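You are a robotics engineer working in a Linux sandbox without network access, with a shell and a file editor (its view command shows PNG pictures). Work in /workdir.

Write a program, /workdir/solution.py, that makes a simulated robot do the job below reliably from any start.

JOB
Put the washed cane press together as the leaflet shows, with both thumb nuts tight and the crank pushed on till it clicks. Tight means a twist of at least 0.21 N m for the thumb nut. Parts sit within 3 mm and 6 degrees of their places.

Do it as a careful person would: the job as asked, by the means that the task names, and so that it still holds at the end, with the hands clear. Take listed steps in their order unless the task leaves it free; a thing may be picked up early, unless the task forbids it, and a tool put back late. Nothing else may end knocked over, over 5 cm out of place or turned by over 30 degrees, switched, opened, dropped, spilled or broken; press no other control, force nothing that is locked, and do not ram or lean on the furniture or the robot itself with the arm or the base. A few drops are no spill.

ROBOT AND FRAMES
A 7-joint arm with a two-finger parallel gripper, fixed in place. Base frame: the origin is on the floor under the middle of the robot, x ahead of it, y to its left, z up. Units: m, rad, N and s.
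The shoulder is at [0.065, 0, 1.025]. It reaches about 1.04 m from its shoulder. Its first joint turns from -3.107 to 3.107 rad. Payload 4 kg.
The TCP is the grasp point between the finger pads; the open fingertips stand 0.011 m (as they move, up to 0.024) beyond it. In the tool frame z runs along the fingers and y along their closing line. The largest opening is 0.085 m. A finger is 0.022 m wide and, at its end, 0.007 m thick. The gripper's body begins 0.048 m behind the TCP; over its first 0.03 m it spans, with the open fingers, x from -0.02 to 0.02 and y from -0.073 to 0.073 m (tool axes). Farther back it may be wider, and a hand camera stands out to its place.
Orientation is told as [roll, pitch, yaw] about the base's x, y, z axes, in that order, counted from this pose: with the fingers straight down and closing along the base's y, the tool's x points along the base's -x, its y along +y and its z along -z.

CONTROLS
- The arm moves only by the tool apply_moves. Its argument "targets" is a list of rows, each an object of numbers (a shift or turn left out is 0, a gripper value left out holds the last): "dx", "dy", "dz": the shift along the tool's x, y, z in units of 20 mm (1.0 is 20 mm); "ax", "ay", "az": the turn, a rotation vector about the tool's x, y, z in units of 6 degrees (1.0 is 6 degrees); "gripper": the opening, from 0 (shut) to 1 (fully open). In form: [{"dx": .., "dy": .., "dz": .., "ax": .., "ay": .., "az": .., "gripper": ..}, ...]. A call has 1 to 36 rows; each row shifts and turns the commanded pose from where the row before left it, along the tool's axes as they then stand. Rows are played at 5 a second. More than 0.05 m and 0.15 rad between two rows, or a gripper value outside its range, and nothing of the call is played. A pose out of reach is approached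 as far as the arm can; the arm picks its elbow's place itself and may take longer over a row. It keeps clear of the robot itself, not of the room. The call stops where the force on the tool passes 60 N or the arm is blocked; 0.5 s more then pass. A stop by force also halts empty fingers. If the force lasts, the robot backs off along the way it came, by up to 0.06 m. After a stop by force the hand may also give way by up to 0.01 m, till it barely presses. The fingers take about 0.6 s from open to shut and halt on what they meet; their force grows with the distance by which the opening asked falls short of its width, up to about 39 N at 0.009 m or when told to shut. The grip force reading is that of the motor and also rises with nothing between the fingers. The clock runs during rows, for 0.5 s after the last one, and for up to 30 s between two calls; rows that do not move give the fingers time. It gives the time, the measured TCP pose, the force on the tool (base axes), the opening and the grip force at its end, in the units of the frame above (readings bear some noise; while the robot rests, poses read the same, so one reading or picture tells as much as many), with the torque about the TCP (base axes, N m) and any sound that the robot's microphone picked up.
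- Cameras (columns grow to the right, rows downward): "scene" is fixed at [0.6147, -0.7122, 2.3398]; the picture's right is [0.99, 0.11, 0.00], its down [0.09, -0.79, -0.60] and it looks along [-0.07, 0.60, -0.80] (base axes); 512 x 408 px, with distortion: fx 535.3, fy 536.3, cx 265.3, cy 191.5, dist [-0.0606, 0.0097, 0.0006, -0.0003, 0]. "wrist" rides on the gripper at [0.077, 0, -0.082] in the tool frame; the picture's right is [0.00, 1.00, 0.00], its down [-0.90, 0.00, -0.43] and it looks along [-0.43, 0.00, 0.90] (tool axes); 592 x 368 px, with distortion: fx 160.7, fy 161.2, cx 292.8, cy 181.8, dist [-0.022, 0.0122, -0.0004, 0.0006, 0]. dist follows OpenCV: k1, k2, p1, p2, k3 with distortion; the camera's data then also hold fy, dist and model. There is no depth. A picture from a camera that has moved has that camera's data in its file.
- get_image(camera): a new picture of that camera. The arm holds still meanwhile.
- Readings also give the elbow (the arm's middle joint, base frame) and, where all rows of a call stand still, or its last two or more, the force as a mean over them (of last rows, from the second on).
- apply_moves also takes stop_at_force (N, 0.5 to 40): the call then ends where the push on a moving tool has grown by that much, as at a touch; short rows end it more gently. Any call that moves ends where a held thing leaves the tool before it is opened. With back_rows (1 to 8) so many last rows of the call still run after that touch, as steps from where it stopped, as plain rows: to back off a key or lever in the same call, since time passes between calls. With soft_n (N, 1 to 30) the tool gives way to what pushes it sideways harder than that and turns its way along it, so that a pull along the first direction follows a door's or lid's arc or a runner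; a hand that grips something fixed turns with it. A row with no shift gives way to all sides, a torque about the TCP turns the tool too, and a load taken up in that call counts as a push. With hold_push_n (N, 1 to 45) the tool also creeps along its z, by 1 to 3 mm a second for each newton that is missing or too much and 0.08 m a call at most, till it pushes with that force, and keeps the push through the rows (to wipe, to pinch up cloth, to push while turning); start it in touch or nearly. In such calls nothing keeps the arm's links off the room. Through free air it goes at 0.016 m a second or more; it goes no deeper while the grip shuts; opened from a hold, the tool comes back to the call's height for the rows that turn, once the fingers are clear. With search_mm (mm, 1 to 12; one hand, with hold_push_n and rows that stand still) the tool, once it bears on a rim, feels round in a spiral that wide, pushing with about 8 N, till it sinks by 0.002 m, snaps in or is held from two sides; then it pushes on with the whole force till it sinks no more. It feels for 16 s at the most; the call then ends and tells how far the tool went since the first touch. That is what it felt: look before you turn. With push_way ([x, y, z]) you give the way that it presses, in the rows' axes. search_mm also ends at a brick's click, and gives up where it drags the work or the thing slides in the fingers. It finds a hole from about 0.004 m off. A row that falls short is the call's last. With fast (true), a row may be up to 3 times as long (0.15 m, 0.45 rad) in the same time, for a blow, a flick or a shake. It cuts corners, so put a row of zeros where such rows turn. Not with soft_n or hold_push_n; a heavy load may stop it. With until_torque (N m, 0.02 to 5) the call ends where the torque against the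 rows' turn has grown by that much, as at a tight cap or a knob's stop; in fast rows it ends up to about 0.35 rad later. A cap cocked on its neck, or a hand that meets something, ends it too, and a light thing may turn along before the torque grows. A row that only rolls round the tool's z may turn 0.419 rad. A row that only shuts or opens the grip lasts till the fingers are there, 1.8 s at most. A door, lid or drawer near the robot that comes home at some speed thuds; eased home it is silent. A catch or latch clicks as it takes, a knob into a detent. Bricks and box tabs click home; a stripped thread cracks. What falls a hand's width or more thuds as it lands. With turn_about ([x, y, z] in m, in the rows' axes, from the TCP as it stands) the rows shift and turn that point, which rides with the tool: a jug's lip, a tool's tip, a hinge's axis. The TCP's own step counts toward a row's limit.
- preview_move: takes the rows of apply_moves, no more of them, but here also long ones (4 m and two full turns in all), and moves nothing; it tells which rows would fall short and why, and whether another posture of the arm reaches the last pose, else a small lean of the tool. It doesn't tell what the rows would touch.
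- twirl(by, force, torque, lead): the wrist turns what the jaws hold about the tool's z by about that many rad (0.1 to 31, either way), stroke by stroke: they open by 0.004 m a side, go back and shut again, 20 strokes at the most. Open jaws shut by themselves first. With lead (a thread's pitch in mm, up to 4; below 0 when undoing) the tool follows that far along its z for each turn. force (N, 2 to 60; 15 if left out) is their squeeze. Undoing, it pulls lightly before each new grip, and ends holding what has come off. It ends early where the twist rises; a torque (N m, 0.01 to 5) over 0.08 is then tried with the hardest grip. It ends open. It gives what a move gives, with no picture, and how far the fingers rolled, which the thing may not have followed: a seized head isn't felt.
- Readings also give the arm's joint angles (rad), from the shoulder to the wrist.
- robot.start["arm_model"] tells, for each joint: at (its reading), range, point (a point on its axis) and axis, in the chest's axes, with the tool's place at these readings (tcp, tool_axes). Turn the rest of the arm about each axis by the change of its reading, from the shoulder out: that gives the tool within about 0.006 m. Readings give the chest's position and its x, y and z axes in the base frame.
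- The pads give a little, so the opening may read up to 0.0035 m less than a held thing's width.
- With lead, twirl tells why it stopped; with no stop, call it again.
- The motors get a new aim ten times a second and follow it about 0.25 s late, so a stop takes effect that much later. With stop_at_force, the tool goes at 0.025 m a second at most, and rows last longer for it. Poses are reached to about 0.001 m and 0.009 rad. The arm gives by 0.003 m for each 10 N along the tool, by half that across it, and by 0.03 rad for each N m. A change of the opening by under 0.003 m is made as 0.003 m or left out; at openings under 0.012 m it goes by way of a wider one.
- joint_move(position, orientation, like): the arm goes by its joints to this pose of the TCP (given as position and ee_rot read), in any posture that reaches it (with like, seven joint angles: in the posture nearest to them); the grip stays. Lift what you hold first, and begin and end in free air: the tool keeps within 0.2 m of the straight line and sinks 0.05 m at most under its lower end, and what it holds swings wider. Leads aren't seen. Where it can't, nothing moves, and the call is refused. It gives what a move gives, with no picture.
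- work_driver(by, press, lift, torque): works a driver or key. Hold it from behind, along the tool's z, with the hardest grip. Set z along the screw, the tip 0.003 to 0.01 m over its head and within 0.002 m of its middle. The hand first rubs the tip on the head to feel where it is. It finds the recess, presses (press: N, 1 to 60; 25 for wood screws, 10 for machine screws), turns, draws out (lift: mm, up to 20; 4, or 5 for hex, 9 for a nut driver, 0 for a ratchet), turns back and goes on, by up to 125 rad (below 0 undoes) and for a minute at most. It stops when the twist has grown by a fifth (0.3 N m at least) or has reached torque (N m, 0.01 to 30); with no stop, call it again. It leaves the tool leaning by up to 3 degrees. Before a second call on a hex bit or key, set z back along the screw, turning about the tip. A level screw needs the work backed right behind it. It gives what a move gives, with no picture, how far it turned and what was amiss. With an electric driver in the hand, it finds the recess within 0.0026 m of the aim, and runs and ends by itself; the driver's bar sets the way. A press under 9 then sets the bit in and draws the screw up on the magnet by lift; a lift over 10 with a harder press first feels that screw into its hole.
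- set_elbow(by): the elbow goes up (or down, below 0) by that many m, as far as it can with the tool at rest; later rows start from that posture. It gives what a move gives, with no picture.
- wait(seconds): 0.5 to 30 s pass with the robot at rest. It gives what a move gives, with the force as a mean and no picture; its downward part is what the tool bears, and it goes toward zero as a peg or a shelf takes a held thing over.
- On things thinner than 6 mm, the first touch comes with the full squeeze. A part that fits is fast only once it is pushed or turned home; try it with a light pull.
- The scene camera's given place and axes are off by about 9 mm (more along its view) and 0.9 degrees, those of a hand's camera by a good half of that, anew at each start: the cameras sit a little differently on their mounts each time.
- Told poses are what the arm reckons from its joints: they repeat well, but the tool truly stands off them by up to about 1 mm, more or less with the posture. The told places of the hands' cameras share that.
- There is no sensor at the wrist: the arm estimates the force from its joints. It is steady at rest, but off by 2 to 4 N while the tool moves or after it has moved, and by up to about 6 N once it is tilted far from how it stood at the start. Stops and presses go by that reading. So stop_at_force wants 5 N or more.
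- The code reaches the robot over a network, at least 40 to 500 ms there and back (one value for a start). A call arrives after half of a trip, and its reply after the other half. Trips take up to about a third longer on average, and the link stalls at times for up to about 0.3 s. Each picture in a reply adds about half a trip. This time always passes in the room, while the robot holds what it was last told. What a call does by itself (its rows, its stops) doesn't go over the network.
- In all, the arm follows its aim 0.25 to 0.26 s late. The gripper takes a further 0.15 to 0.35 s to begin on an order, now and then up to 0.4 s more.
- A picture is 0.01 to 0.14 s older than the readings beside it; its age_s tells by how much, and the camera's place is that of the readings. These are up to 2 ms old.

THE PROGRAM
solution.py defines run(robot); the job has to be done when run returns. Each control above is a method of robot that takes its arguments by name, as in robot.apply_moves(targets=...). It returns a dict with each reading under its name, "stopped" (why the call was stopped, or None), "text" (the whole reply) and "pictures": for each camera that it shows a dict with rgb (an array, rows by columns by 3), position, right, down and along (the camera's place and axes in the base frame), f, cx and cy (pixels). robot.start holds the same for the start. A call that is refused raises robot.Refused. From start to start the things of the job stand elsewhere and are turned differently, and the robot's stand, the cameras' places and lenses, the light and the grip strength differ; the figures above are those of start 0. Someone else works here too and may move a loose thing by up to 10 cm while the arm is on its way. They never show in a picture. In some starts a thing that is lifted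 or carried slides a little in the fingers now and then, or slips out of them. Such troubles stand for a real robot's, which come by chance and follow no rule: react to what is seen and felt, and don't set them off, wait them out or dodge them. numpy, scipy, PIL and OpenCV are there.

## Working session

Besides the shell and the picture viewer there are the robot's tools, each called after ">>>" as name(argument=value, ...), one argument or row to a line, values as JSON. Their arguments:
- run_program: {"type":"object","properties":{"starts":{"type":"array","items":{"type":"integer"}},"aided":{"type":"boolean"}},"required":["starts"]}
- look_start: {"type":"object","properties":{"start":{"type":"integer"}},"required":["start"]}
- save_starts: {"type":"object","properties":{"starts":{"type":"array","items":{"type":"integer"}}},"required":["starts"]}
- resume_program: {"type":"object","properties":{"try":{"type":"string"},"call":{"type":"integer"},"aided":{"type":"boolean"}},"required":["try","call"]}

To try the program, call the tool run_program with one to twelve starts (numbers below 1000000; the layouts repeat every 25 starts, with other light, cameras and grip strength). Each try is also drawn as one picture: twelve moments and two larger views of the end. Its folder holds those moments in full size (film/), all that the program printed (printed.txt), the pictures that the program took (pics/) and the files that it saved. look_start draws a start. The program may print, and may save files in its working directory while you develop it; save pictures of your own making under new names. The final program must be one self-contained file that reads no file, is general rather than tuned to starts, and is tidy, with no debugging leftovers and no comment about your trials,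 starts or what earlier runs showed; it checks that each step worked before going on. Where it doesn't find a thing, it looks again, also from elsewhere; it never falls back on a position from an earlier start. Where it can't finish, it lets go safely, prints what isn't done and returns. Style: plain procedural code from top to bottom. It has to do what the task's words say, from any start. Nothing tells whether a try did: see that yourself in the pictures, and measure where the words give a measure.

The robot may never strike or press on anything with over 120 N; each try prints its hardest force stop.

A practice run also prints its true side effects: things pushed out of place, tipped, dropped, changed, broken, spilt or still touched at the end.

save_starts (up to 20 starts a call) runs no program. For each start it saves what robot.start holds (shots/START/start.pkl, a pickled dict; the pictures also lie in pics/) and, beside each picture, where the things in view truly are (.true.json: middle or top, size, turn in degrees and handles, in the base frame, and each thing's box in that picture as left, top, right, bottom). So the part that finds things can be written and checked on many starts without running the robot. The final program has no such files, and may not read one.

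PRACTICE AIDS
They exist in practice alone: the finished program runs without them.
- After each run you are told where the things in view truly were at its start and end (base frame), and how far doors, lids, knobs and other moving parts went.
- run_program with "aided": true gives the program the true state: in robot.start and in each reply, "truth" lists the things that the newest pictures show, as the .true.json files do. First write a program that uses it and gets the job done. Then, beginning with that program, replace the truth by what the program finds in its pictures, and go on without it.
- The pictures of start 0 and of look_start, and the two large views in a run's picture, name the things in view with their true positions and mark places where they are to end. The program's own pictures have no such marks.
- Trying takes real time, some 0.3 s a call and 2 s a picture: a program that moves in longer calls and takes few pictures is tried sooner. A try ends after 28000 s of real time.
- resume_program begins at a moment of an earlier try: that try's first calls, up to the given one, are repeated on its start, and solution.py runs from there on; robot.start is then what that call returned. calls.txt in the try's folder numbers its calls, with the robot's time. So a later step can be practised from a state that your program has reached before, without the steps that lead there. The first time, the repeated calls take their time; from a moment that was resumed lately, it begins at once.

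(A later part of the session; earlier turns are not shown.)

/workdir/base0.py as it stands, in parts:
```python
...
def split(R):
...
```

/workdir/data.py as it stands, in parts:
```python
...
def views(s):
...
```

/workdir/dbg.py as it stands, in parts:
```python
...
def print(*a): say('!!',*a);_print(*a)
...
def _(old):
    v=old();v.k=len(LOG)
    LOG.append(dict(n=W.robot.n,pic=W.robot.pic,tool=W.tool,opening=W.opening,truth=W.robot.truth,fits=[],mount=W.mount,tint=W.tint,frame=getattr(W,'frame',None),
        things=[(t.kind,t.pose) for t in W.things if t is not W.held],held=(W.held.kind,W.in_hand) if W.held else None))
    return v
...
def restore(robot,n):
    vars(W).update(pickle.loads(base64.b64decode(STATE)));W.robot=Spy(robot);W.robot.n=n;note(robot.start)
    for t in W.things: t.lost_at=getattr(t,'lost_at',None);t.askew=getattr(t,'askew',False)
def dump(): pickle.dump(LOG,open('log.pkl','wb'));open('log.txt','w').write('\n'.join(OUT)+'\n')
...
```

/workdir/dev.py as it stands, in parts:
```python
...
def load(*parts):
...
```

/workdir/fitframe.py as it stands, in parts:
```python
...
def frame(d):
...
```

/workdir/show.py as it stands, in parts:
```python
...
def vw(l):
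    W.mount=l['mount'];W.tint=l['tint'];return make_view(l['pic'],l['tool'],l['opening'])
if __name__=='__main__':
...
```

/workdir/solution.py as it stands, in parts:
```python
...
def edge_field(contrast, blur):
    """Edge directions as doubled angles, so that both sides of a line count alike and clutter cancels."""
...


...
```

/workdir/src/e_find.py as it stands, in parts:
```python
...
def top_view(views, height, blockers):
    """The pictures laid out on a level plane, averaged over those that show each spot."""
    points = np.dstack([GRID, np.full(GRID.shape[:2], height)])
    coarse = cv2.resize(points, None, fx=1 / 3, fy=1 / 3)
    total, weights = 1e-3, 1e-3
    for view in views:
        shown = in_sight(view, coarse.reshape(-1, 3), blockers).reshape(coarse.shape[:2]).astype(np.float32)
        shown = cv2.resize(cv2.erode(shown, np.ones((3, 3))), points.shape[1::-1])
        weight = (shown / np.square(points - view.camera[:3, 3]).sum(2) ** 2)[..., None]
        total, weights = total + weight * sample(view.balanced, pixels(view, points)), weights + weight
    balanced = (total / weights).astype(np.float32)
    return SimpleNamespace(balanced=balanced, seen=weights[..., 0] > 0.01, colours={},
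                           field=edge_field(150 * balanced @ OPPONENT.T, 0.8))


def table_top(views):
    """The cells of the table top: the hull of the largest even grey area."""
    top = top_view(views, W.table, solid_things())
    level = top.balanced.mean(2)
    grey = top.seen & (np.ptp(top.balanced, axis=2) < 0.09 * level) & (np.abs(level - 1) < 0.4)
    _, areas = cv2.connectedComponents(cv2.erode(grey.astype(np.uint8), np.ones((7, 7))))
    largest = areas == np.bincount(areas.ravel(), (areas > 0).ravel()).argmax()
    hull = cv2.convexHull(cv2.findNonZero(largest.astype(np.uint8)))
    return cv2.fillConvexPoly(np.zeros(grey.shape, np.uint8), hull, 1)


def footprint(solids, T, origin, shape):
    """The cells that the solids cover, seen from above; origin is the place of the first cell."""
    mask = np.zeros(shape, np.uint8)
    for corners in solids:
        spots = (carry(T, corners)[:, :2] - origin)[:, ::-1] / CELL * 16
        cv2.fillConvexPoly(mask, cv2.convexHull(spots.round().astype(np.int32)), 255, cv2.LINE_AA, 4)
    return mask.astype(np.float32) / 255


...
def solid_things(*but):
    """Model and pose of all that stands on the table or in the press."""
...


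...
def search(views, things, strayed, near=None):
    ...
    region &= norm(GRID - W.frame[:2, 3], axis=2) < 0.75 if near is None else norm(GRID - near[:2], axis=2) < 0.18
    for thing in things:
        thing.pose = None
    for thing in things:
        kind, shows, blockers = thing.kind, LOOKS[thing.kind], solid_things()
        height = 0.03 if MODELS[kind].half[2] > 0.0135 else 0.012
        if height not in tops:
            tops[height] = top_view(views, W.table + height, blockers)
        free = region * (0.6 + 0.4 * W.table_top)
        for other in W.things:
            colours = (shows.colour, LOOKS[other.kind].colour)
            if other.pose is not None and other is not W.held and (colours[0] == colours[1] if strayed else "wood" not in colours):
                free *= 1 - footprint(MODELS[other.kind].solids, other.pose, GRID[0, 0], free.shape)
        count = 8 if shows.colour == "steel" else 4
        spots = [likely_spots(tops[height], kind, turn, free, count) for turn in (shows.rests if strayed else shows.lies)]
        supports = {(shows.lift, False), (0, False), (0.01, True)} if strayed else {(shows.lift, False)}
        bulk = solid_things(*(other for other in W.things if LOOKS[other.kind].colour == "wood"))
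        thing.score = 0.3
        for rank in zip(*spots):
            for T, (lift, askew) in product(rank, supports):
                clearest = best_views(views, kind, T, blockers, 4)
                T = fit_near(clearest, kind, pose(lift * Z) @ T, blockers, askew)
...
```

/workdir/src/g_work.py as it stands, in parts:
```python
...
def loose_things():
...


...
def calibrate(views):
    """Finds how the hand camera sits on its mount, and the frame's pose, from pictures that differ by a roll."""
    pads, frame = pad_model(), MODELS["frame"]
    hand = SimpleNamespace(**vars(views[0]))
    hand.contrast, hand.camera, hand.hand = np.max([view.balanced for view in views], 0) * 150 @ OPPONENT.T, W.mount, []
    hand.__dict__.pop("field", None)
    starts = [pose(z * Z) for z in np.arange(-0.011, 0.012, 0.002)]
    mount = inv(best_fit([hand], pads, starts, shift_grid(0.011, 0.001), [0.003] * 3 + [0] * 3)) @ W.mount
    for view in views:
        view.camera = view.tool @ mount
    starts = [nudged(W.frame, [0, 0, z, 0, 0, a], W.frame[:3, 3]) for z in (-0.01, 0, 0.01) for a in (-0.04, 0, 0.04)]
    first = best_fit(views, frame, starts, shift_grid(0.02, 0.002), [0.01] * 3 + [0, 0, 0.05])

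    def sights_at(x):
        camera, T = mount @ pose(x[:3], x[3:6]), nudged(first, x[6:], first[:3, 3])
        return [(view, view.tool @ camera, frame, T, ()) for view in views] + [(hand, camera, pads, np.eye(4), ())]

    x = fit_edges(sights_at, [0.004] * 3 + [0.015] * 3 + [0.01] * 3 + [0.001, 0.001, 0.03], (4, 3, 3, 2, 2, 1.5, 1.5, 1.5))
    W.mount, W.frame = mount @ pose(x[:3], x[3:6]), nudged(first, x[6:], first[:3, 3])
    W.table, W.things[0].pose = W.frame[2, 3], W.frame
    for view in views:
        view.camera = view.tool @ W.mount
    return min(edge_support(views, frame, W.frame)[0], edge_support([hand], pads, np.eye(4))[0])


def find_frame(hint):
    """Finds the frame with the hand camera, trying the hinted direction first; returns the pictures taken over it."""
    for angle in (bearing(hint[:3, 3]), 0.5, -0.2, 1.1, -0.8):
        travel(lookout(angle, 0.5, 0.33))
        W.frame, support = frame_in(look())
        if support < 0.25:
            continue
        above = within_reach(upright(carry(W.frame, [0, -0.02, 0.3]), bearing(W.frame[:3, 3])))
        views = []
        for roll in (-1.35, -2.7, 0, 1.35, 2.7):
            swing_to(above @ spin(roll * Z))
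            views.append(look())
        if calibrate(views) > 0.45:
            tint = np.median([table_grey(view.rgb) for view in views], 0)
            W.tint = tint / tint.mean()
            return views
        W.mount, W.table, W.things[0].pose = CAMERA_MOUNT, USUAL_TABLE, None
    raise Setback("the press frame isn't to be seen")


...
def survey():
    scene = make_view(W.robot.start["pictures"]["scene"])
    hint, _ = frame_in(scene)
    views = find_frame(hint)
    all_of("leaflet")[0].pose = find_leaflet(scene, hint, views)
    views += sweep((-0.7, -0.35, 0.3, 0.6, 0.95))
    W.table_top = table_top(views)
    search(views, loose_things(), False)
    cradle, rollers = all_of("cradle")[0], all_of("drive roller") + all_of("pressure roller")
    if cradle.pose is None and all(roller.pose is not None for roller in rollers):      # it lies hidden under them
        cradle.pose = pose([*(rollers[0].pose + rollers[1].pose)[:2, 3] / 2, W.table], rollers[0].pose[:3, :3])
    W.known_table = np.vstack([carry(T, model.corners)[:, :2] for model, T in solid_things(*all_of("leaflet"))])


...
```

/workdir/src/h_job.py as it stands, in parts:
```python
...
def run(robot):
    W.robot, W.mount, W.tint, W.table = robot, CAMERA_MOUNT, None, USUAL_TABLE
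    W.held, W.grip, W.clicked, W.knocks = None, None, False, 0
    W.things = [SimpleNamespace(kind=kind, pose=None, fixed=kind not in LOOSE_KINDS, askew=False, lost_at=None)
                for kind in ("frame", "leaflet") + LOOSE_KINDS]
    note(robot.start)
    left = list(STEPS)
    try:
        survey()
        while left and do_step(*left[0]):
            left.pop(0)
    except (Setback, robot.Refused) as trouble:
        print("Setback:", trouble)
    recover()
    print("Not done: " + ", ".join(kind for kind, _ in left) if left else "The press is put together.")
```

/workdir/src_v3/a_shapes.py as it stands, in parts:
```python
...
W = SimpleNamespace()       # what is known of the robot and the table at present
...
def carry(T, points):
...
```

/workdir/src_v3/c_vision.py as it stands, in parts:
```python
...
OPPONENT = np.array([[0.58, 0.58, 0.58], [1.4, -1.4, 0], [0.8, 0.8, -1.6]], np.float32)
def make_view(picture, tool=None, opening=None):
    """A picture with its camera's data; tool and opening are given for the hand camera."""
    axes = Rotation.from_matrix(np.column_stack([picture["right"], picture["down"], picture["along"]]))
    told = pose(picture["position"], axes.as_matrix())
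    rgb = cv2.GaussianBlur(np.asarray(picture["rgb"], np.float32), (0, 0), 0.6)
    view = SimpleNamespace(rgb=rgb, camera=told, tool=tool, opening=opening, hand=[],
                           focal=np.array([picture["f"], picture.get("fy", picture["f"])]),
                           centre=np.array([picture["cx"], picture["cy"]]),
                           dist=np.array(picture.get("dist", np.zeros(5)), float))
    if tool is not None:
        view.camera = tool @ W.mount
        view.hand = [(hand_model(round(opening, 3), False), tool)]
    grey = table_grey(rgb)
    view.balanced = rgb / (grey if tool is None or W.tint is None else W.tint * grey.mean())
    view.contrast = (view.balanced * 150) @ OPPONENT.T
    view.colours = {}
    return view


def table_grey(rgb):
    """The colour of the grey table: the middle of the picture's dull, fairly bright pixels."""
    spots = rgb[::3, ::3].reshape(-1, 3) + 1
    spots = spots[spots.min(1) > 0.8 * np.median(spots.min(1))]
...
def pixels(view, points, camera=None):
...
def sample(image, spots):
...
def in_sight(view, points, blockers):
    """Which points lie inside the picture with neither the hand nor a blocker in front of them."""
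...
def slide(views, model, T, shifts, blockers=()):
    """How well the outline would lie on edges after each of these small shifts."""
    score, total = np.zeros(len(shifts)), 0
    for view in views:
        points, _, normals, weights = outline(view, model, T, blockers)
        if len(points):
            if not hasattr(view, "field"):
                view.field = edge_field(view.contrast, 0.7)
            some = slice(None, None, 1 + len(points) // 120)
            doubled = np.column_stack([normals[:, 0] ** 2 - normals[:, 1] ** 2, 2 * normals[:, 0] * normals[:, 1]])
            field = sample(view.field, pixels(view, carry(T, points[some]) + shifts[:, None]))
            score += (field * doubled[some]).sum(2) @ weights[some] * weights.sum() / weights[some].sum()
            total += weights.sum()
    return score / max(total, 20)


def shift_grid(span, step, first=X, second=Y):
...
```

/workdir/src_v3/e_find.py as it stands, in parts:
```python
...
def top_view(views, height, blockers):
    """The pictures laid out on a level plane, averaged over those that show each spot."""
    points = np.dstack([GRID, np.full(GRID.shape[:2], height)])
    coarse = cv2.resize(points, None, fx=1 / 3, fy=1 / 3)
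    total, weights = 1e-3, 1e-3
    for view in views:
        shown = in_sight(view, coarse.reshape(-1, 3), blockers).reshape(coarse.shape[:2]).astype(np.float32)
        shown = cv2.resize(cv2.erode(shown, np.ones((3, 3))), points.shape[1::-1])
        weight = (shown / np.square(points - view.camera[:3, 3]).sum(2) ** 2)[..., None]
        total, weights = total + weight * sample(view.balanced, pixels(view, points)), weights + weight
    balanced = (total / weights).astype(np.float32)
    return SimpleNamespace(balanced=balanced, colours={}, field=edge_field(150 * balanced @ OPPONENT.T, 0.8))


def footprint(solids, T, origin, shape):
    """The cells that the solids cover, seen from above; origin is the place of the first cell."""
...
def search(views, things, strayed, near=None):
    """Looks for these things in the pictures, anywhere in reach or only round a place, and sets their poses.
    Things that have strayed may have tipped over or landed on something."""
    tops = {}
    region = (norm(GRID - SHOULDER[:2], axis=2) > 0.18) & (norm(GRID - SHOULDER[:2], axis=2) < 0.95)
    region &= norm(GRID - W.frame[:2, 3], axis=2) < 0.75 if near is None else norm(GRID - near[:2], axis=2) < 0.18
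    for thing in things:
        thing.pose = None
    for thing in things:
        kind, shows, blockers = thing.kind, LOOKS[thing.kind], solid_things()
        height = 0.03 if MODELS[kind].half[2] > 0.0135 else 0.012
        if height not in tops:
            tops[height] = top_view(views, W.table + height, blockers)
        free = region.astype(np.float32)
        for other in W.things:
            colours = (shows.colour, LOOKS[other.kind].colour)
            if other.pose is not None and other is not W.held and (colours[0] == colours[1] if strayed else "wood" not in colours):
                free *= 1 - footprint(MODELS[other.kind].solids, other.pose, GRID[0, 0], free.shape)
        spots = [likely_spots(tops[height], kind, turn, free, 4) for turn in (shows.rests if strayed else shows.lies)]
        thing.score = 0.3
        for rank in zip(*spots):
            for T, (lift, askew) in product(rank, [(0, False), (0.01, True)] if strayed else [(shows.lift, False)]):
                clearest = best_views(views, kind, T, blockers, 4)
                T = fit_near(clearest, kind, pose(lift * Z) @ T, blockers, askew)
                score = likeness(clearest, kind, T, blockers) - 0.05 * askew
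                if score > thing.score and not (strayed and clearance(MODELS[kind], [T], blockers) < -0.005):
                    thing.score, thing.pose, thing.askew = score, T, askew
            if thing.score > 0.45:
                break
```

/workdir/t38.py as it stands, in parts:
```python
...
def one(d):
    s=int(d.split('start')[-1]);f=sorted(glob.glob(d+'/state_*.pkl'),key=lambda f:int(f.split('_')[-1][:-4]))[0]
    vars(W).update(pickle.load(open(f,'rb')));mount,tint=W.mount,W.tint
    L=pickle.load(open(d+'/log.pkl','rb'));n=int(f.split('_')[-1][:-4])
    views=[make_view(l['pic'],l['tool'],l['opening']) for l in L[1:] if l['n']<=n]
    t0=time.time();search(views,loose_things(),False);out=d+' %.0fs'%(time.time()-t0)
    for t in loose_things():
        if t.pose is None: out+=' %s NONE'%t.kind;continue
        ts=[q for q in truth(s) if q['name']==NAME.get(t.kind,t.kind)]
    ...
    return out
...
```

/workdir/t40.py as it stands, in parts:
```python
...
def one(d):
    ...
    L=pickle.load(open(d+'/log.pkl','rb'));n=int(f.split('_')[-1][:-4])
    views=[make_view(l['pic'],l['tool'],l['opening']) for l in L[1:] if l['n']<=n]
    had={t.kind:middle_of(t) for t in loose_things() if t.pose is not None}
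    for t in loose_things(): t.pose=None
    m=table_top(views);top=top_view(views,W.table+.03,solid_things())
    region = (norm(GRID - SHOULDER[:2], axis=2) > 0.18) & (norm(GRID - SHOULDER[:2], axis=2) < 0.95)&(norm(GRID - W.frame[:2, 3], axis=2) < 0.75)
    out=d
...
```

View /workdir/v/g1.png

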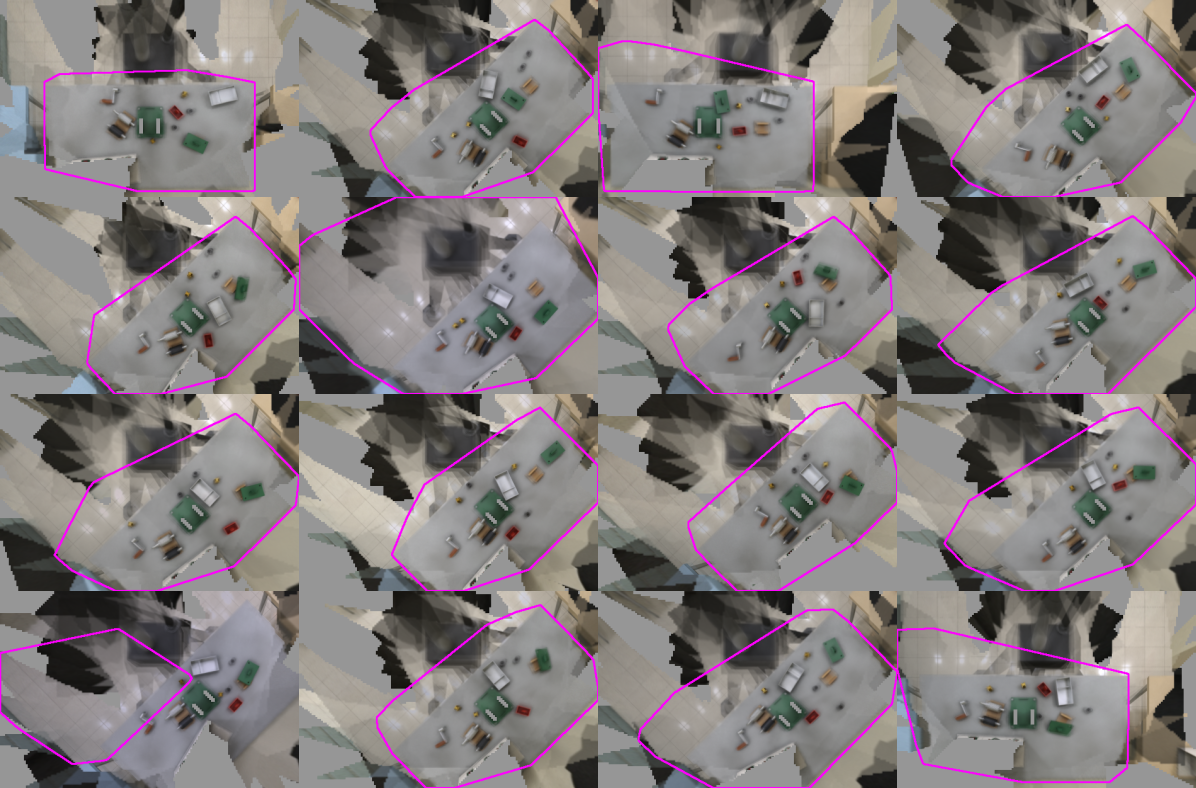

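```bash
cd /workdir && cat > t41.py <<'EOF'
from dev import *
np.set_printoptions(suppress=True,precision=2,linewidth=200)
ds=[d for d in sorted(glob.glob('runs/0[12]*')) if glob.glob(d+'/state_3?.pkl') and glob.glob(d+'/log.pkl') and int(d[5:8])>=20]
for d in ds:
    f=sorted(glob.glob(d+'/state_*.pkl'),key=lambda f:int(f.split('_')[-1][:-4]))[0]
    vars(W).update(pickle.load(open(f,'rb')))
    L=pickle.load(open(d+'/log.pkl','rb'))
    pts=carry(W.frame,shift_grid(.18,.01));pts=pts[norm(pts-W.frame[:3,3],axis=1)>.16]
    g=[];h=[]
    for l in L[1:11]+L[20:60:8]:
        v=make_view(l['pic'],l['tool'],l['opening'])
        s=sample(v.rgb,pixels(v,pts)[None])[0][in_sight(v,pts,solid_things())]
        g.append(np.median(s,0) if len(s)>30 else [np.nan]*3);h.append(table_grey(v.rgb).mean())
    g=np.array(g);m=np.nanmedian(g[:5],0)
    print(d[5:],W.tint,m/m.mean(),g.mean(1).round(),np.round(h))
EOF
python t41.py
```

```text
021_start2 [1.01 1.02 0.96] [1.02 1.02 0.96] [143. 154. 169. 153. 158. 163. 161. 154. 151. 166. 138. 150. 172. 154. 157.] [158. 170. 181. 154. 192. 165. 161. 160. 151. 162. 169. 152. 187. 162. 162.]
021_start3 [1.01 1.02 0.98] [1.01 1.02 0.97] [154. 144. 148. 156. 160. 157. 147. 153. 142. 157. 154. 151. 164. 132. 151.] [169. 151. 159. 210. 179. 194. 163. 162. 151. 167. 158. 187. 176. 168. 183.]
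022_start4 [1.01 1.02 0.98] [1.   1.02 0.98] [135. 145. 150. 144. 137. 148. 155. 146. 147. 144. 148.  78. 146. 150. 147.] [143. 159. 158. 205. 150. 194. 170. 150. 149. 157. 139. 104. 156. 158. 147.]
022_start5 [1.01 1.02 0.97] [1.01 1.02 0.97] [144. 160. 156. 164. 152. 168. 158. 171. 165. 151. 163. 162. 158. 161. 160.] [152. 186. 162. 208. 164. 193. 159. 170. 166. 157. 163. 189. 161. 173. 162.]
022_start6 [1.01 1.02 0.96] [1.02 1.03 0.95] [129. 133. 116. 128. 125. 128. 130. 113. 124. 117. 112. 146. 111. 137. 121.] [144. 140. 123. 164. 142. 149. 140. 124. 126. 126. 103. 147. 120. 151. 138.]
022_start7 [1.02 1.03 0.95] [1.   1.01 0.99] [150. 142. 139. 144. 146. 139. 139. 141. 139. 145. 139. 160. 129. 123. 129.] [156. 147. 144. 158. 162. 148. 150. 150. 145. 153. 144. 158. 159. 151. 153.]
023_start10 [1.03 1.01 0.96] [1.03 1.01 0.96] [147. 134. 146. 139. 128. 151. 143. 136. 137. 141. 140. 130. 136. 140. 150.] [163. 142. 161. 202. 141. 203. 159. 145. 142. 151. 150. 181. 149. 145. 195.]
023_start11 [1.01 1.02 0.96] [1.02 1.02 0.96] [143. 139. 141. 143. 128. 152. 142. 145. 152. 148. 119. 148. 156. 147. 143.] [169. 151. 153. 171. 152. 176. 150. 159. 161. 160. 156. 171. 163. 159. 165.]
023_start8 [0.97 1.02 1.  ] [0.97 1.02 1.  ] [143. 137. 152. 149. 143. 166. 147. 156. 139. 138. 150. 145. 119. 137.  nan] [148. 141. 157. 185. 154. 188. 152. 162. 141. 139. 154. 135. 151. 141. 146.]
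023_start9 [1.05 1.02 0.93] [1.06 1.01 0.93] [152. 134. 144. 146. 145. 142. 136. 140. 138. 142. 154. 149. 137. 142. 163.] [166. 142. 161. 179. 158. 150. 144. 147. 140. 150. 154. 150. 142. 162. 160.]
027_start112 [1.05 1.02 0.93] [1.06 1.02 0.92] [135. 147. 144. 141. 146. 150. 153. 137. 157. 154. 141. 155. 138.  nan 162.] [158. 162. 161. 196. 161. 196. 174. 161. 163. 163. 148. 202. 147. 149. 214.]
027_start113 [1.02 1.02 0.96] [1.02 1.01 0.97] [145. 162. 164. 167. 164. 168. 172. 161. 164. 164. 152. 169. 163. 185. 177.] [160. 168. 169. 213. 177. 214. 183. 167. 163. 163. 156. 203. 173. 182. 179.]
027_start114 [1.03 1.04 0.92] [1.02 1.01 0.96] [151. 141. 154. 144. 153. 135. 141. 128. 134. 153. 149. 155. 150. 135. 141.] [199. 166. 172. 184. 187. 167. 174. 157. 161. 184. 157. 161. 162. 150. 180.]
027_start115 [1.04 1.03 0.93] [1.05 1.03 0.92] [152. 152. 152. 141. 155. 151. 151. 161. 153. 162. 143. 155. 168. 138. 167.] [169. 164. 168. 196. 174. 210. 163. 171. 158. 170. 154. 193. 188. 159. 174.]
027_start116 [0.99 1.01 0.99] [0.99 1.01 1.  ] [149. 152. 152. 147. 144. 166. 148. 151. 151. 157. 118. 155. 151. 159. 131.] [172. 164. 159. 177. 162. 185. 167. 155. 152. 158. 134. 180. 161. 183. 155.]
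027_start117 [0.99 1.04 0.97] [0.99 1.04 0.97] [134. 139. 142. 130. 133. 134. 130. 140. 144. 130. 132. 138. 145. 131. 156.] [154. 150. 149. 162. 148. 163. 139. 149. 147. 140. 148. 177. 156. 140. 198.]
```

```bash
cd /workdir && python - <<'EOF'
def sub(f,a,b):
    s=open(f).read(); assert s.count(a)==1,(f,a,s.count(a)); open(f,'w').write(s.replace(a,b))
sub('src/c_vision.py','''    grey = table_grey(rgb)
    view.balanced = rgb / (grey if tool is None or W.tint is None else W.tint * grey.mean())
    view.contrast = (view.balanced * 150) @ OPPONENT.T
    view.colours = {}
    return view


def table_grey(rgb):
    """The colour of the grey table: the middle of the picture's dull, fairly bright pixels."""
''','''    balance(view)
    return view


def balance(view):
    """Takes the camera's colour cast and brightness out of a picture, by the table's grey once that is known."""
    grey = usual_grey(view.rgb)
    if view.tool is not None and W.grey is not None:
        grey = W.grey * min(grey.mean() / W.grey.mean(), 1.12)
    view.balanced = view.rgb / grey
    view.contrast = (view.balanced * 150) @ OPPONENT.T
    view.colours, view.field = {}, None


def usual_grey(rgb):
    """The middle of the picture's dull, fairly bright pixels."""
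''')
sub('src/c_vision.py','if not hasattr(view, "field"):','if view.field is None:')
sub('src/g_work.py','''    hand.contrast, hand.camera, hand.hand = np.max([view.balanced for view in views], 0) * 150 @ OPPONENT.T, W.mount, []
    hand.__dict__.pop("field", None)
''','''    hand.contrast = np.max([view.balanced for view in views], 0) * 150 @ OPPONENT.T
    hand.camera, hand.hand, hand.field = W.mount, [], None
''')
sub('src/g_work.py','''            tint = np.median([table_grey(view.rgb) for view in views], 0)
            W.tint = tint / tint.mean()
            return views
''','''            learn_grey(views)
            return views
''')
sub('src/g_work.py','''def find_frame(hint):''','''def learn_grey(views):
    """Takes the table's colour from a ring round the frame."""
    square = shift_grid(0.18, 0.01)
    ring = carry(W.frame, square[norm(square, axis=1) > 0.16])
    W.grey = np.median(np.vstack([sample(view.rgb, pixels(view, ring)[None])[0][in_sight(view, ring, solid_things())]
                                  for view in views]), 0)
    for view in views:
        balance(view)


def find_frame(hint):''')
sub('src/h_job.py','W.robot, W.mount, W.tint, W.table =','W.robot, W.mount, W.grey, W.table =')
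sub('dbg.py','tint=W.tint','grey=W.grey')
sub('dbg.py',"    for t in W.things: t.lost_at","    W.knocks=0;W.grey=getattr(W,'grey',None);W.table_top=getattr(W,'table_top',1)\n    for t in W.things: t.lost_at")
sub('show.py',"W.tint=l['tint']","W.grey=l.get('grey')")
for f in('t38.py','t40.py'):
    s=open(f).read()
    s=s.replace("mount,tint=W.mount,W.tint","").replace("    views=[make_view","    W.grey=None;views=[make_view").replace("if l['n']<=n]\n","if l['n']<=n]\n    for t in loose_things(): t.had,t.pose=t.pose,None\n    learn_grey(views[:5]);[balance(v) for v in views];W.table_top=table_top(views)\n    for t in loose_things(): t.pose=t.had\n")
    open(f,'w').write(s)
EOF
grep -n "tint" src/*; OMP_NUM_THREADS=1 OPENBLAS_NUM_THREADS=1 python t40.py 2>&1 | tail -16
```

```text
src/c_vision.py:40:        tint = np.ptp(spots / grey, axis=1) / (spots / grey).mean(1)
src/c_vision.py:41:        grey = np.median(spots[tint <= np.median(tint)], axis=0)
src/e_find.py:94:        whole, tinted = footprint(model.solids, *place), footprint([model.solids[k] for k in shows.solids], *place)
src/e_find.py:96:        colours = tinted / tinted.sum()
runs/021_start2 pan:[0] pan:[0] drive roller:[0] drive roller:[0]
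runs/021_start3 pan:[0] pan:[0] drive roller:[0] drive roller:[0]
runs/022_start4 pan:[0] pan:[0] drive roller:[0] drive roller:[0]
runs/022_start5 pan:[0] pan:[0] drive roller:[0] drive roller:[0]
runs/022_start6 pan:[0] pan:[0] drive roller:[0] drive roller:[0]
runs/022_start7 pan:[0] pan:[0] drive roller:[0] drive roller:[0]
runs/023_start10 pan:[0] pan:[0] drive roller:[0] drive roller:[0]
runs/023_start11 pan:[0] pan:[0] drive roller:[0] drive roller:[0]
runs/023_start8 pan:[0] pan:[0] drive roller:[0] drive roller:[0]
runs/023_start9 pan:[0] pan:[0] drive roller:[0] drive roller:[0]
runs/027_start112 pan:[0] pan:[0] drive roller:[0] drive roller:[0]
runs/027_start113 pan:[0] pan:[0] drive roller:[2] drive roller:[0]
runs/027_start114 pan:[0] pan:[0] drive roller:[0] drive roller:[0]
runs/027_start115 pan:[0] pan:[0] drive roller:[0] drive roller:[0]
runs/027_start116 pan:[0] pan:[0] drive roller:[0] drive roller:[0]
runs/027_start117 pan:[0] pan:[0] drive roller:[3] drive roller:[1]
```

View /workdir/v/g1.png

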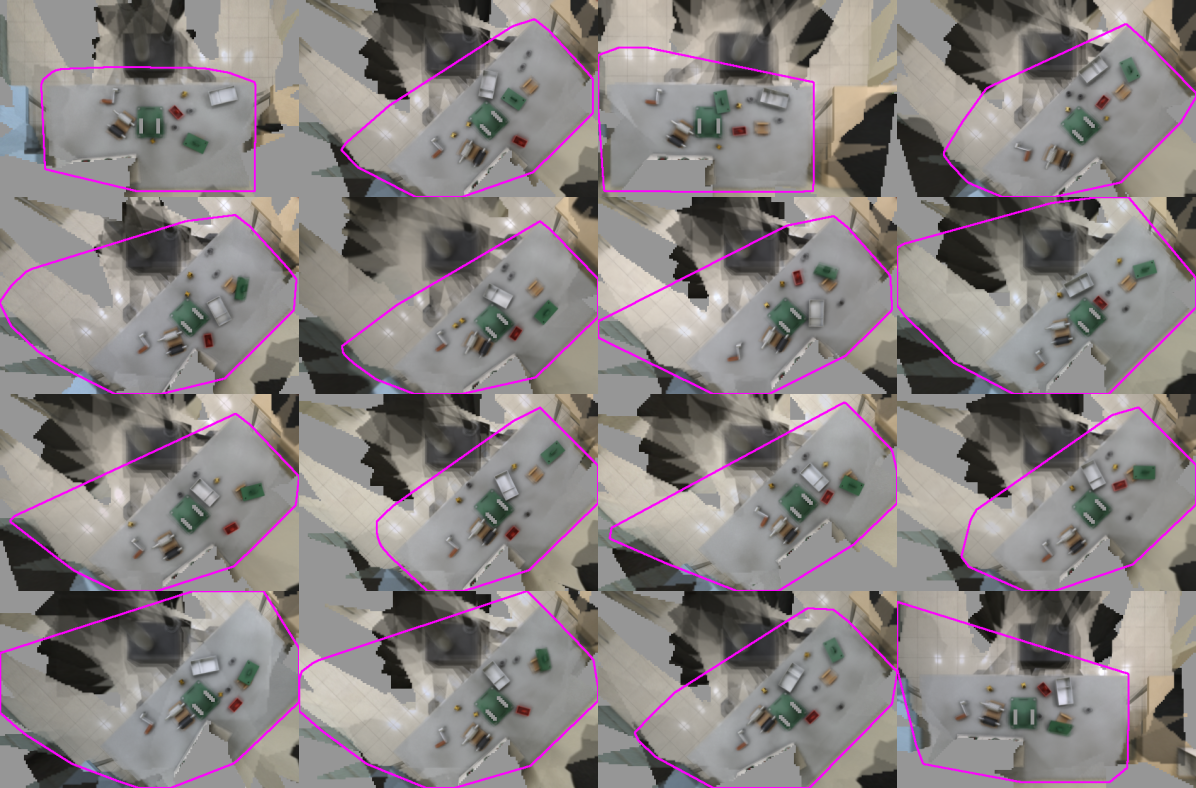

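```bash
cd /workdir && sed -i 's/< 0.09 \* level/< 0.06 * level/' src/e_find.py && sed -i 's/Pool(4)/Pool(2)/' t38.py && OMP_NUM_THREADS=1 OPENBLAS_NUM_THREADS=1 python t40.py 2>&1 | tail -16 | grep -v "pan:\[0\] pan:\[0\] drive roller:\[0\] drive roller:\[0\]"; OMP_NUM_THREADS=1 OPENBLAS_NUM_THREADS=1 python t38.py 2>&1 | tail -25
```

```text
runs/023_start11 pan:[0] pan:[0] drive roller:[0] drive roller:[]
runs/027_start113 pan:[0] pan:[0] drive roller:[2] drive roller:[0]
runs/027_start114 pan:[0] pan:[] drive roller:[0] drive roller:[0]
runs/027_start117 pan:[0] pan:[0] drive roller:[3] drive roller:[1]
runs/021_start2 21s | block 0.54 1.9mm -0 | block 0.53 1.3mm -1 yoke rest NONE
runs/021_start3 21s | block 0.55 1.1mm 0 | block 0.61 1.6mm 0
runs/022_start4 19s | pressure roller 0.38 2.7mm 88 | block 0.46 0.5mm 1 | block 0.51 0.3mm -1
runs/022_start5 21s | pressure roller 0.36 4.6mm 71 | block 0.50 1.1mm 1 | block 0.43 0.8mm -0
runs/022_start6 19s | block 0.60 1.1mm 2 | block 0.61 1.4mm 1
runs/022_start7 22s | block 0.54 1.3mm 0 | block 0.43 0.9mm -1
runs/023_start10 20s | block 0.72 0.4mm -0 | block 0.48 0.7mm 1
runs/023_start11 23s drive roller NONE | block 0.53 2.3mm 0 | block 0.45 2.4mm 2 cradle NONE
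runs/023_start8 23s | block 0.52 1.1mm 1 | block 0.44 1.3mm 0
runs/023_start9 24s | block 0.63 0.2mm -2 | block 0.63 0.9mm -1 cradle NONE
runs/027_start112 26s | block 0.64 1.2mm 1 | block 0.54 0.7mm -1
runs/027_start113 29s | block 0.64 0.9mm -1 | block 0.52 0.9mm 1
runs/027_start114 35s pan NONE | drive roller 0.42 2.9mm 34 | block 0.58 1.5mm -1 | block 0.44 1.2mm -2 yoke rest NONE
runs/027_start115 23s | block 0.57 0.4mm -1 | block 0.53 0.3mm -1
runs/027_start116 26s | block 0.46 1.6mm -4 | block 0.54 0.6mm -0 cradle NONE
runs/027_start117 26s | block 0.54 0.7mm -2 | block 0.46 0.6mm -0
```

View /workdir/v/g1.png

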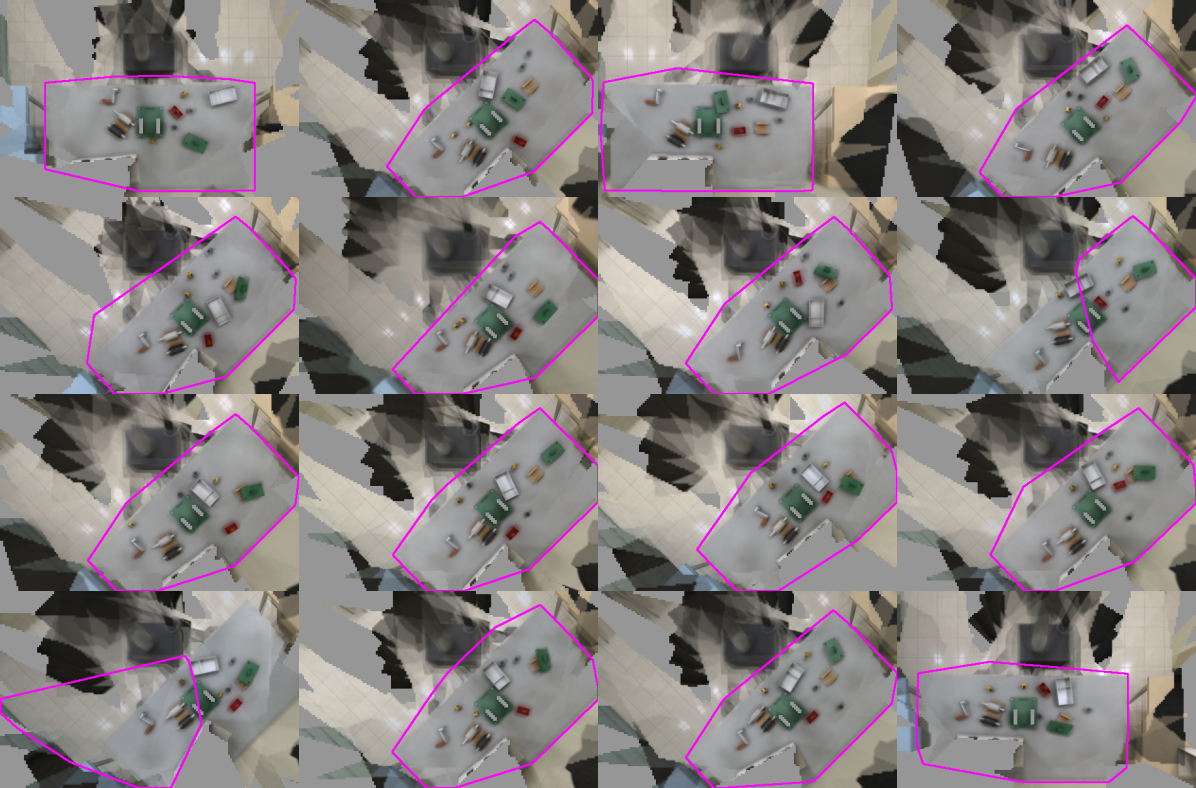

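```bash
cd /workdir && python - <<'EOF'
def sub(f,a,b):
    s=open(f).read(); assert s.count(a)==1,(f,a,s.count(a)); open(f,'w').write(s.replace(a,b))
s=open('src/e_find.py').read()
a=s.index('    return SimpleNamespace(balanced=balanced, seen');b=s.index('def footprint')
s=s[:a]+'    return SimpleNamespace(balanced=balanced, colours={}, field=edge_field(150 * balanced @ OPPONENT.T, 0.8))\n\n\n'+s[b:]
open('src/e_find.py','w').write(s)
sub('src/e_find.py','free = region * (0.6 + 0.4 * W.table_top)','free = region.astype(np.float32)')
sub('src/e_find.py','count = 8 if shows.colour == "steel" else 4','count = 10 if shows.colour == "steel" else 4      # steel is as grey as much else')
sub('src/g_work.py','    W.table_top = table_top(views)\n','')
sub('t38.py',';W.table_top=table_top(views)','')
sub('dbg.py',";W.table_top=getattr(W,'table_top',1)",'')
EOF
OMP_NUM_THREADS=1 OPENBLAS_NUM_THREADS=1 python t38.py 2>&1 | tail -25 | sed 's/| block 0.[4-7][0-9] [0-2]\..mm -\?[0-4]//g'; python build.py dbg.py && python -c "import ast;ast.parse(open('solution.py').read());print('ok')"
```

```text
runs/021_start2 21s   yoke rest NONE
runs/021_start3 21s  
runs/022_start4 20s | pressure roller 0.38 2.7mm 88  
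runs/022_start5 23s | pressure roller 0.36 4.6mm 71  
runs/022_start6 19s  
runs/022_start7 22s  
runs/023_start10 23s  
runs/023_start11 25s  
runs/023_start8 33s  
runs/023_start9 30s   cradle NONE
runs/027_start112 32s  
runs/027_start113 36s  
runs/027_start114 40s | drive roller 0.42 2.9mm 34  
runs/027_start115 34s  
runs/027_start116 33s   cradle NONE
runs/027_start117 35s  
ok
```

>>> run_program(
  starts=[118,119,120,121,122,123],
)

```text
start 118: the program ran to its end; ended at 1148 s after 543 calls; force stops 0; side effects: none; picture: runs/032_start118/film.png
truly, at the start (base frame, m): juice pan middle [0.413, -0.06, 0.756], turned -91.0 degrees; pulp strainer middle [0.605, 0.013, 0.766], turned -37.0 degrees; drive roller middle [0.495, -0.38, 0.773], turned 55.0 degrees; bearing block middle [0.301, -0.276, 0.758], turned 149.0 degrees; bearing block middle [0.323, -0.153, 0.758], turned 33.0 degrees; pressure roller middle [0.589, -0.372, 0.773], turned 6.0 degrees; top yoke middle [0.381, 0.168, 0.767], turned -96.0 degrees; thumb nut middle [0.592, 0.247, 0.749], turned 139.0 degrees; thumb nut middle [0.647, -0.136, 0.749], turned 160.0 degrees; press crank middle [0.476, -0.563, 0.753], turned -36.0 degrees; roller cradle middle [0.542, -0.369, 0.749], turned -93.0 degrees
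truly, at the end (base frame, m): juice pan middle [0.52, -0.2, 0.768], turned -90.0 degrees; pulp strainer middle [0.464, -0.2, 0.782], turned -90.0 degrees; drive roller middle [0.55, -0.213, 0.855], turned 180.0 degrees; bearing block middle [0.55, -0.255, 0.881], turned -90.0 degrees; pressure roller middle [0.551, -0.2, 0.908], turned 180.0 degrees; top yoke middle [0.551, -0.2, 0.945], turned 90.0 degrees; thumb nut middle [0.578, -0.255, 0.955], turned 68.0 degrees; thumb nut middle [0.522, -0.145, 0.955], turned 116.0 degrees; press crank middle [0.553, -0.325, 0.814], turned 0.0 degrees; roller cradle middle [0.541, -0.369, 0.749], turned -93.0 degrees; leaflet middle [0.778, -0.468, 0.873], turned -84.0 degrees
The press is put together.

start 119: the program ran to its end; ended at 1274 s after 578 calls; force stops 0; side effects: none; picture: runs/032_start119/film.png
truly, at the start (base frame, m): juice pan middle [0.37, 0.344, 0.756], turned 161.0 degrees; pulp strainer middle [0.547, 0.495, 0.766], turned 80.0 degrees; drive roller middle [0.705, 0.114, 0.773], turned 138.0 degrees; bearing block middle [0.559, 0.08, 0.758], turned -96.0 degrees; bearing block middle [0.451, 0.093, 0.758], turned 51.0 degrees; pressure roller middle [0.707, 0.209, 0.773], turned 89.0 degrees; top yoke middle [0.369, 0.692, 0.767], turned 106.0 degrees; thumb nut middle [0.266, 0.414, 0.749], turned -70.0 degrees; thumb nut middle [0.134, 0.461, 0.749], turned 106.0 degrees; press crank middle [0.752, -0.097, 0.753], turned 67.0 degrees
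truly, at the end (base frame, m): juice pan middle [0.545, 0.26, 0.768], turned -45.0 degrees; pulp strainer middle [0.506, 0.221, 0.782], turned -45.0 degrees; drive roller middle [0.574, 0.273, 0.855], turned -135.0 degrees; bearing block middle [0.604, 0.244, 0.881], turned 135.0 degrees; pressure roller middle [0.566, 0.283, 0.908], turned 45.0 degrees; top yoke middle [0.566, 0.282, 0.945], turned -45.0 degrees; thumb nut middle [0.507, 0.302, 0.955], turned -99.0 degrees; thumb nut middle [0.624, 0.264, 0.955], turned 31.0 degrees; press crank middle [0.656, 0.195, 0.814], turned 45.0 degrees; roller cradle middle [0.698, 0.162, 0.749], turned -10.0 degrees; leaflet middle [0.934, 0.344, 0.873], turned -45.0 degrees
The press is put together.

start 120: the program ran to its end; ended at 1102 s after 520 calls; force stops 0; side effects: none; picture: runs/032_start120/film.png
truly, at the start (base frame, m): juice pan middle [0.388, 0.091, 0.756], turned -22.0 degrees; pulp strainer middle [0.682, 0.049, 0.766], turned -165.0 degrees; drive roller middle [0.578, -0.258, 0.773], turned 44.0 degrees; bearing block middle [0.442, -0.151, 0.758], turned 68.0 degrees; bearing block middle [0.369, -0.065, 0.758], turned 130.0 degrees; pressure roller middle [0.673, -0.267, 0.773], turned -5.0 degrees; top yoke middle [0.688, 0.368, 0.767], turned -47.0 degrees; thumb nut middle [0.383, 0.412, 0.749], turned 167.0 degrees; thumb nut middle [0.416, 0.266, 0.749], turned 167.0 degrees; press crank middle [0.412, -0.402, 0.753], turned 10.0 degrees
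truly, at the end (base frame, m): juice pan middle [0.519, -0.051, 0.768], turned -90.0 degrees; pulp strainer middle [0.464, -0.052, 0.782], turned 90.0 degrees; drive roller middle [0.55, -0.063, 0.855], turned -180.0 degrees; bearing block middle [0.55, -0.105, 0.881], turned 90.0 degrees; pressure roller middle [0.55, -0.049, 0.908], turned 0.0 degrees; top yoke middle [0.55, -0.05, 0.945], turned -90.0 degrees; thumb nut middle [0.522, 0.005, 0.955], turned 97.0 degrees; thumb nut middle [0.578, -0.105, 0.955], turned 124.0 degrees; press crank middle [0.55, -0.175, 0.814], turned 1.0 degrees; roller cradle middle [0.626, -0.256, 0.749], turned -104.0 degrees; leaflet middle [0.846, -0.341, 0.873], turned -88.0 degrees
The press is put together.

start 121: the program ran to its end; ended at 1398 s after 602 calls; force stops 0; side effects: none; picture: runs/032_start121/film.png
truly, at the start (base frame, m): juice pan middle [0.446, -0.029, 0.756], turned -112.0 degrees; pulp strainer middle [0.721, -0.052, 0.766], turned -73.0 degrees; drive roller middle [0.56, -0.467, 0.773], turned 33.0 degrees; bearing block middle [0.395, -0.256, 0.758], turned 178.0 degrees; bearing block middle [0.358, -0.338, 0.758], turned 1.0 degrees; pressure roller middle [0.651, -0.494, 0.773], turned -16.0 degrees; top yoke middle [0.513, 0.218, 0.767], turned -178.0 degrees; thumb nut middle [0.581, 0.01, 0.749], turned -45.0 degrees; thumb nut middle [0.403, 0.189, 0.749], turned -70.0 degrees; press crank middle [0.499, -0.63, 0.753], turned -11.0 degrees
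truly, at the end (base frame, m): juice pan middle [0.521, -0.25, 0.768], turned -90.0 degrees; pulp strainer middle [0.465, -0.25, 0.782], turned -90.0 degrees; drive roller middle [0.55, -0.263, 0.855], turned 0.0 degrees; bearing block middle [0.55, -0.304, 0.881], turned 90.0 degrees; pressure roller middle [0.549, -0.25, 0.908], turned 180.0 degrees; top yoke middle [0.551, -0.25, 0.945], turned 90.0 degrees; thumb nut middle [0.522, -0.195, 0.955], turned -82.0 degrees; thumb nut middle [0.578, -0.305, 0.955], turned -148.0 degrees; press crank middle [0.55, -0.375, 0.814], turned 175.0 degrees; roller cradle middle [0.608, -0.474, 0.749], turned -115.0 degrees; leaflet middle [0.838, -0.553, 0.873], turned -94.0 degrees
Setback: the crank left the fingers
The press is put together.

start 122: the program ran to its end; ended at 1624 s after 734 calls; force stops 0; side effects: none; picture: runs/032_start122/film.png
truly, at the start (base frame, m): juice pan middle [0.342, 0.297, 0.756], turned -42.0 degrees; pulp strainer middle [0.485, 0.114, 0.766], turned 39.0 degrees; drive roller middle [0.749, 0.055, 0.773], turned 116.0 degrees; bearing block middle [0.351, 0.427, 0.758], turned 91.0 degrees; bearing block middle [0.577, -0.039, 0.758], turned -50.0 degrees; pressure roller middle [0.788, 0.142, 0.773], turned 67.0 degrees; top yoke middle [0.505, 0.531, 0.77], turned 119.0 degrees; thumb nut middle [0.359, 0.1, 0.749], turned 71.0 degrees; thumb nut middle [0.242, 0.383, 0.749], turned 95.0 degrees; press crank middle [0.853, -0.084, 0.753], turned 67.0 degrees
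truly, at the end (base frame, m): juice pan middle [0.581, 0.225, 0.768], turned -44.0 degrees; pulp strainer middle [0.542, 0.184, 0.782], turned -45.0 degrees; drive roller middle [0.61, 0.238, 0.855], turned -135.0 degrees; bearing block middle [0.64, 0.209, 0.881], turned -45.0 degrees; pressure roller middle [0.6, 0.248, 0.908], turned 45.0 degrees; top yoke middle [0.601, 0.247, 0.945], turned -45.0 degrees; thumb nut middle [0.542, 0.266, 0.955], turned 38.0 degrees; thumb nut middle [0.66, 0.228, 0.955], turned 139.0 degrees; press crank middle [0.692, 0.161, 0.814], turned 45.0 degrees; roller cradle middle [0.762, 0.102, 0.749], turned -32.0 degrees; leaflet middle [1.001, 0.21, 0.873], turned -43.0 degrees
Setback: the nut left the fingers
Setback: the fingers did not close on the nut as meant
Setback: the nut left the fingers
The press is put together.

start 123: the program ran to its end; ended at 1146 s after 553 calls; force stops 0; side effects: none; picture: runs/032_start123/film.png
truly, at the start (base frame, m): juice pan middle [0.327, 0.36, 0.756], turned 107.0 degrees; pulp strainer middle [0.515, 0.326, 0.766], turned 165.0 degrees; drive roller middle [0.479, -0.041, 0.773], turned 47.0 degrees; bearing block middle [0.394, 0.015, 0.758], turned -28.0 degrees; bearing block middle [0.662, 0.239, 0.758], turned 1.0 degrees; pressure roller middle [0.574, -0.045, 0.773], turned -2.0 degrees; top yoke middle [0.355, 0.609, 0.767], turned -25.0 degrees; thumb nut middle [0.269, 0.144, 0.749], turned -136.0 degrees; thumb nut middle [0.494, 0.405, 0.749], turned -160.0 degrees; press crank middle [0.312, -0.081, 0.753], turned -14.0 degrees
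truly, at the end (base frame, m): juice pan middle [0.469, 0.2, 0.768], turned -90.0 degrees; pulp strainer middle [0.413, 0.2, 0.782], turned -90.0 degrees; drive roller middle [0.5, 0.187, 0.855], turned 180.0 degrees; bearing block middle [0.5, 0.145, 0.881], turned -90.0 degrees; pressure roller middle [0.501, 0.2, 0.908], turned 0.0 degrees; top yoke middle [0.5, 0.2, 0.945], turned 90.0 degrees; thumb nut middle [0.472, 0.255, 0.955], turned 178.0 degrees; thumb nut middle [0.528, 0.145, 0.955], turned 155.0 degrees; press crank middle [0.499, 0.075, 0.814], turned 180.0 degrees; roller cradle middle [0.526, -0.036, 0.749], turned -101.0 degrees; leaflet middle [0.742, -0.055, 0.873], turned -91.0 degrees
The press is put together.
```

```bash
cd /workdir; python rep.py 032 | grep -v "^  held.* 0\.3. moved\|^  held.* 0\.4. moved" | cut -c1-200
```

```text
## 032_start118
== block 153 t 265.2
  search [34 35] True [block 0.46]
  close_in[32..35] False -
== crank 488 t 1065.7
  crank[85] -0.4 mm 4.7 deg -
  crank[86] 0.1 mm 5.2 deg -
!! The press is put together.
== end 543 t 1148.0
## 032_start119
== strainer 75 t 181.1
  search [20 21] True [strain 0.68]
  close_in[18..21] False -
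== drive roller 127 t 272.0
  #158 apply_moves {'stop_at_force': 9} stopped in row 8: the force on the tool changed by as much as was aske [4.2, 2.4, -7.0] {}
  #159 apply_moves {'hold_push_n': 8, 'search_mm': 4}  [-6.3, 4.7, 0.0] {'the tool went since the first touch': [0.0007, 0.0004, -0.0001]}
== crank 485 t 1121.7
  plan crank None
  plan crank ([7.0, 0.0, 0.0], [0.0, 1.0, 0.0], 'lean 0/0', False, '[-168.8, -176.4, 12.8][0.0, -0.0, 105.1]')
  crank[91] -0.5 mm 3.2 deg -
  crank[92] -0.4 mm 2.8 deg -
!! The press is put together.
== end 578 t 1274.3
## 032_start120
  search [1 2 3 4 5 6 7 8 9 10] False [yoke 0.56 strain 0.52 crank 0.57 pan 0.49 pressu 0.5 drive  0.5 block 0.45 block 0.43 nut 0.7 nut 0.63 cradle 0.59 yoke r 0.66]
== block 149 t 272.8
== nut 388 t 755.9
  held[72] #422 0.22 moved [0.0, 0.0, 0.0] [-0.0, -0.0, -0.0] open 30.0 -
== crank 474 t 1034.3
  crank[81] -0.9 mm 0.0 deg -
!! The press is put together.
== end 520 t 1102.1
## 032_start121
== crank 472 t 1151.8
  plan crank None
  plan crank ([7.0, 0.0, 0.0], [0.0, 1.0, 0.0], 'lean 0/0', False, '[-148.9, -48.9, 13.0][0.0, -0.0, 90.0]')
  #536 apply_moves {} stopped in row 8: the held thing left the tool; the commanded pose is  [1.9, -1.6, -2.0] {'heard': 'thud'}
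!! Setback: the crank left the fingers
  search [87 88] True [crank 0.71]
  crank[94] -0.3 mm 7.6 deg -
  crank[95] -0.6 mm -0.2 deg -
!! The press is put together.
== end 602 t 1398.0
## 032_start122
  search [1 2 3 4 5 6 7 8 9 10] False [yoke 0.71 strain 0.59 crank 0.65 pan 0.59 pressu 0.59 drive  0.6 block 0.55 block 0.5 nut 0.67 nut 0.35 cradle 0.65 yoke r 0.3]
== pan 33 t 87.1
  held[13] #49 0.62 WIDE [-1.0, -0.3, 0.8] [-0.5, 0.1, 0.2] open 2.8 -
== nut 302 t 539.4
  #321 joint_move {} the held thing left the tool; the commanded pose is now the measured o [5.2, -5.9, 0.2] {'heard': 'thud'}
!! Setback: the nut left the fingers
  search [63 64] True [nut 0.35]
  plan nut None
  plan nut ([0.0, 0.0, 8.0], [1.0, 0.0, 0.0], 'lean 48/42', False, '[-305.2, -67.8, 15.5][75.8, -58.1, -58.1]')
!! Setback: the fingers did not close on the nut as meant
  plan nut None
  plan nut ([0.0, 0.0, 8.0], [1.0, 0.0, 0.0], 'lean 48/42', False, '[-305.2, -67.8, 15.5][75.8, -58.1, -58.1]')
  search [68 69] True [nut 0.32]
  close_in[67..69] False -
  plan nut None
  plan nut ([0.0, 0.0, 8.0], [1.0, 0.0, 0.0], 'lean 48/42', False, '[-305.2, -67.8, 15.5][75.8, -58.1, -58.1]')
  #419 joint_move {} the held thing left the tool; the commanded pose is now the measured o [0.1, -0.4, -0.1] {'heard': 'thud'}
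!! Setback: the nut left the fingers
  search [79 80] True [nut 0.35]
  plan nut None
  plan nut ([0.0, 0.0, 8.0], [1.0, 0.0, 0.0], 'lean 48/42', False, '[-305.2, -67.8, 15.5][75.8, -58.1, -58.1]')
== nut 553 t 1158.2
  close_in[94..94] False -
== crank 645 t 1465.1
  plan crank None
  plan crank ([7.0, 0.0, 0.0], [0.0, 1.0, 0.0], 'lean 6/6', False, '[-188.3, -57.1, 13.0][0.0, -0.0, 75.1]')
  crank[115] -1.0 mm 4.7 deg -
  crank[116] -0.3 mm 4.7 deg -
!! The press is put together.
== end 734 t 1623.7
## 032_start123
== block 191 t 325.1
  search [41 42] True [block 0.64]
  close_in[39..42] False -
== crank 494 t 1061.6
  crank[85] -0.6 mm -8.4 deg -
  crank[86] -0.4 mm -1.1 deg -
!! The press is put together.
== end 553 t 1146.3
```

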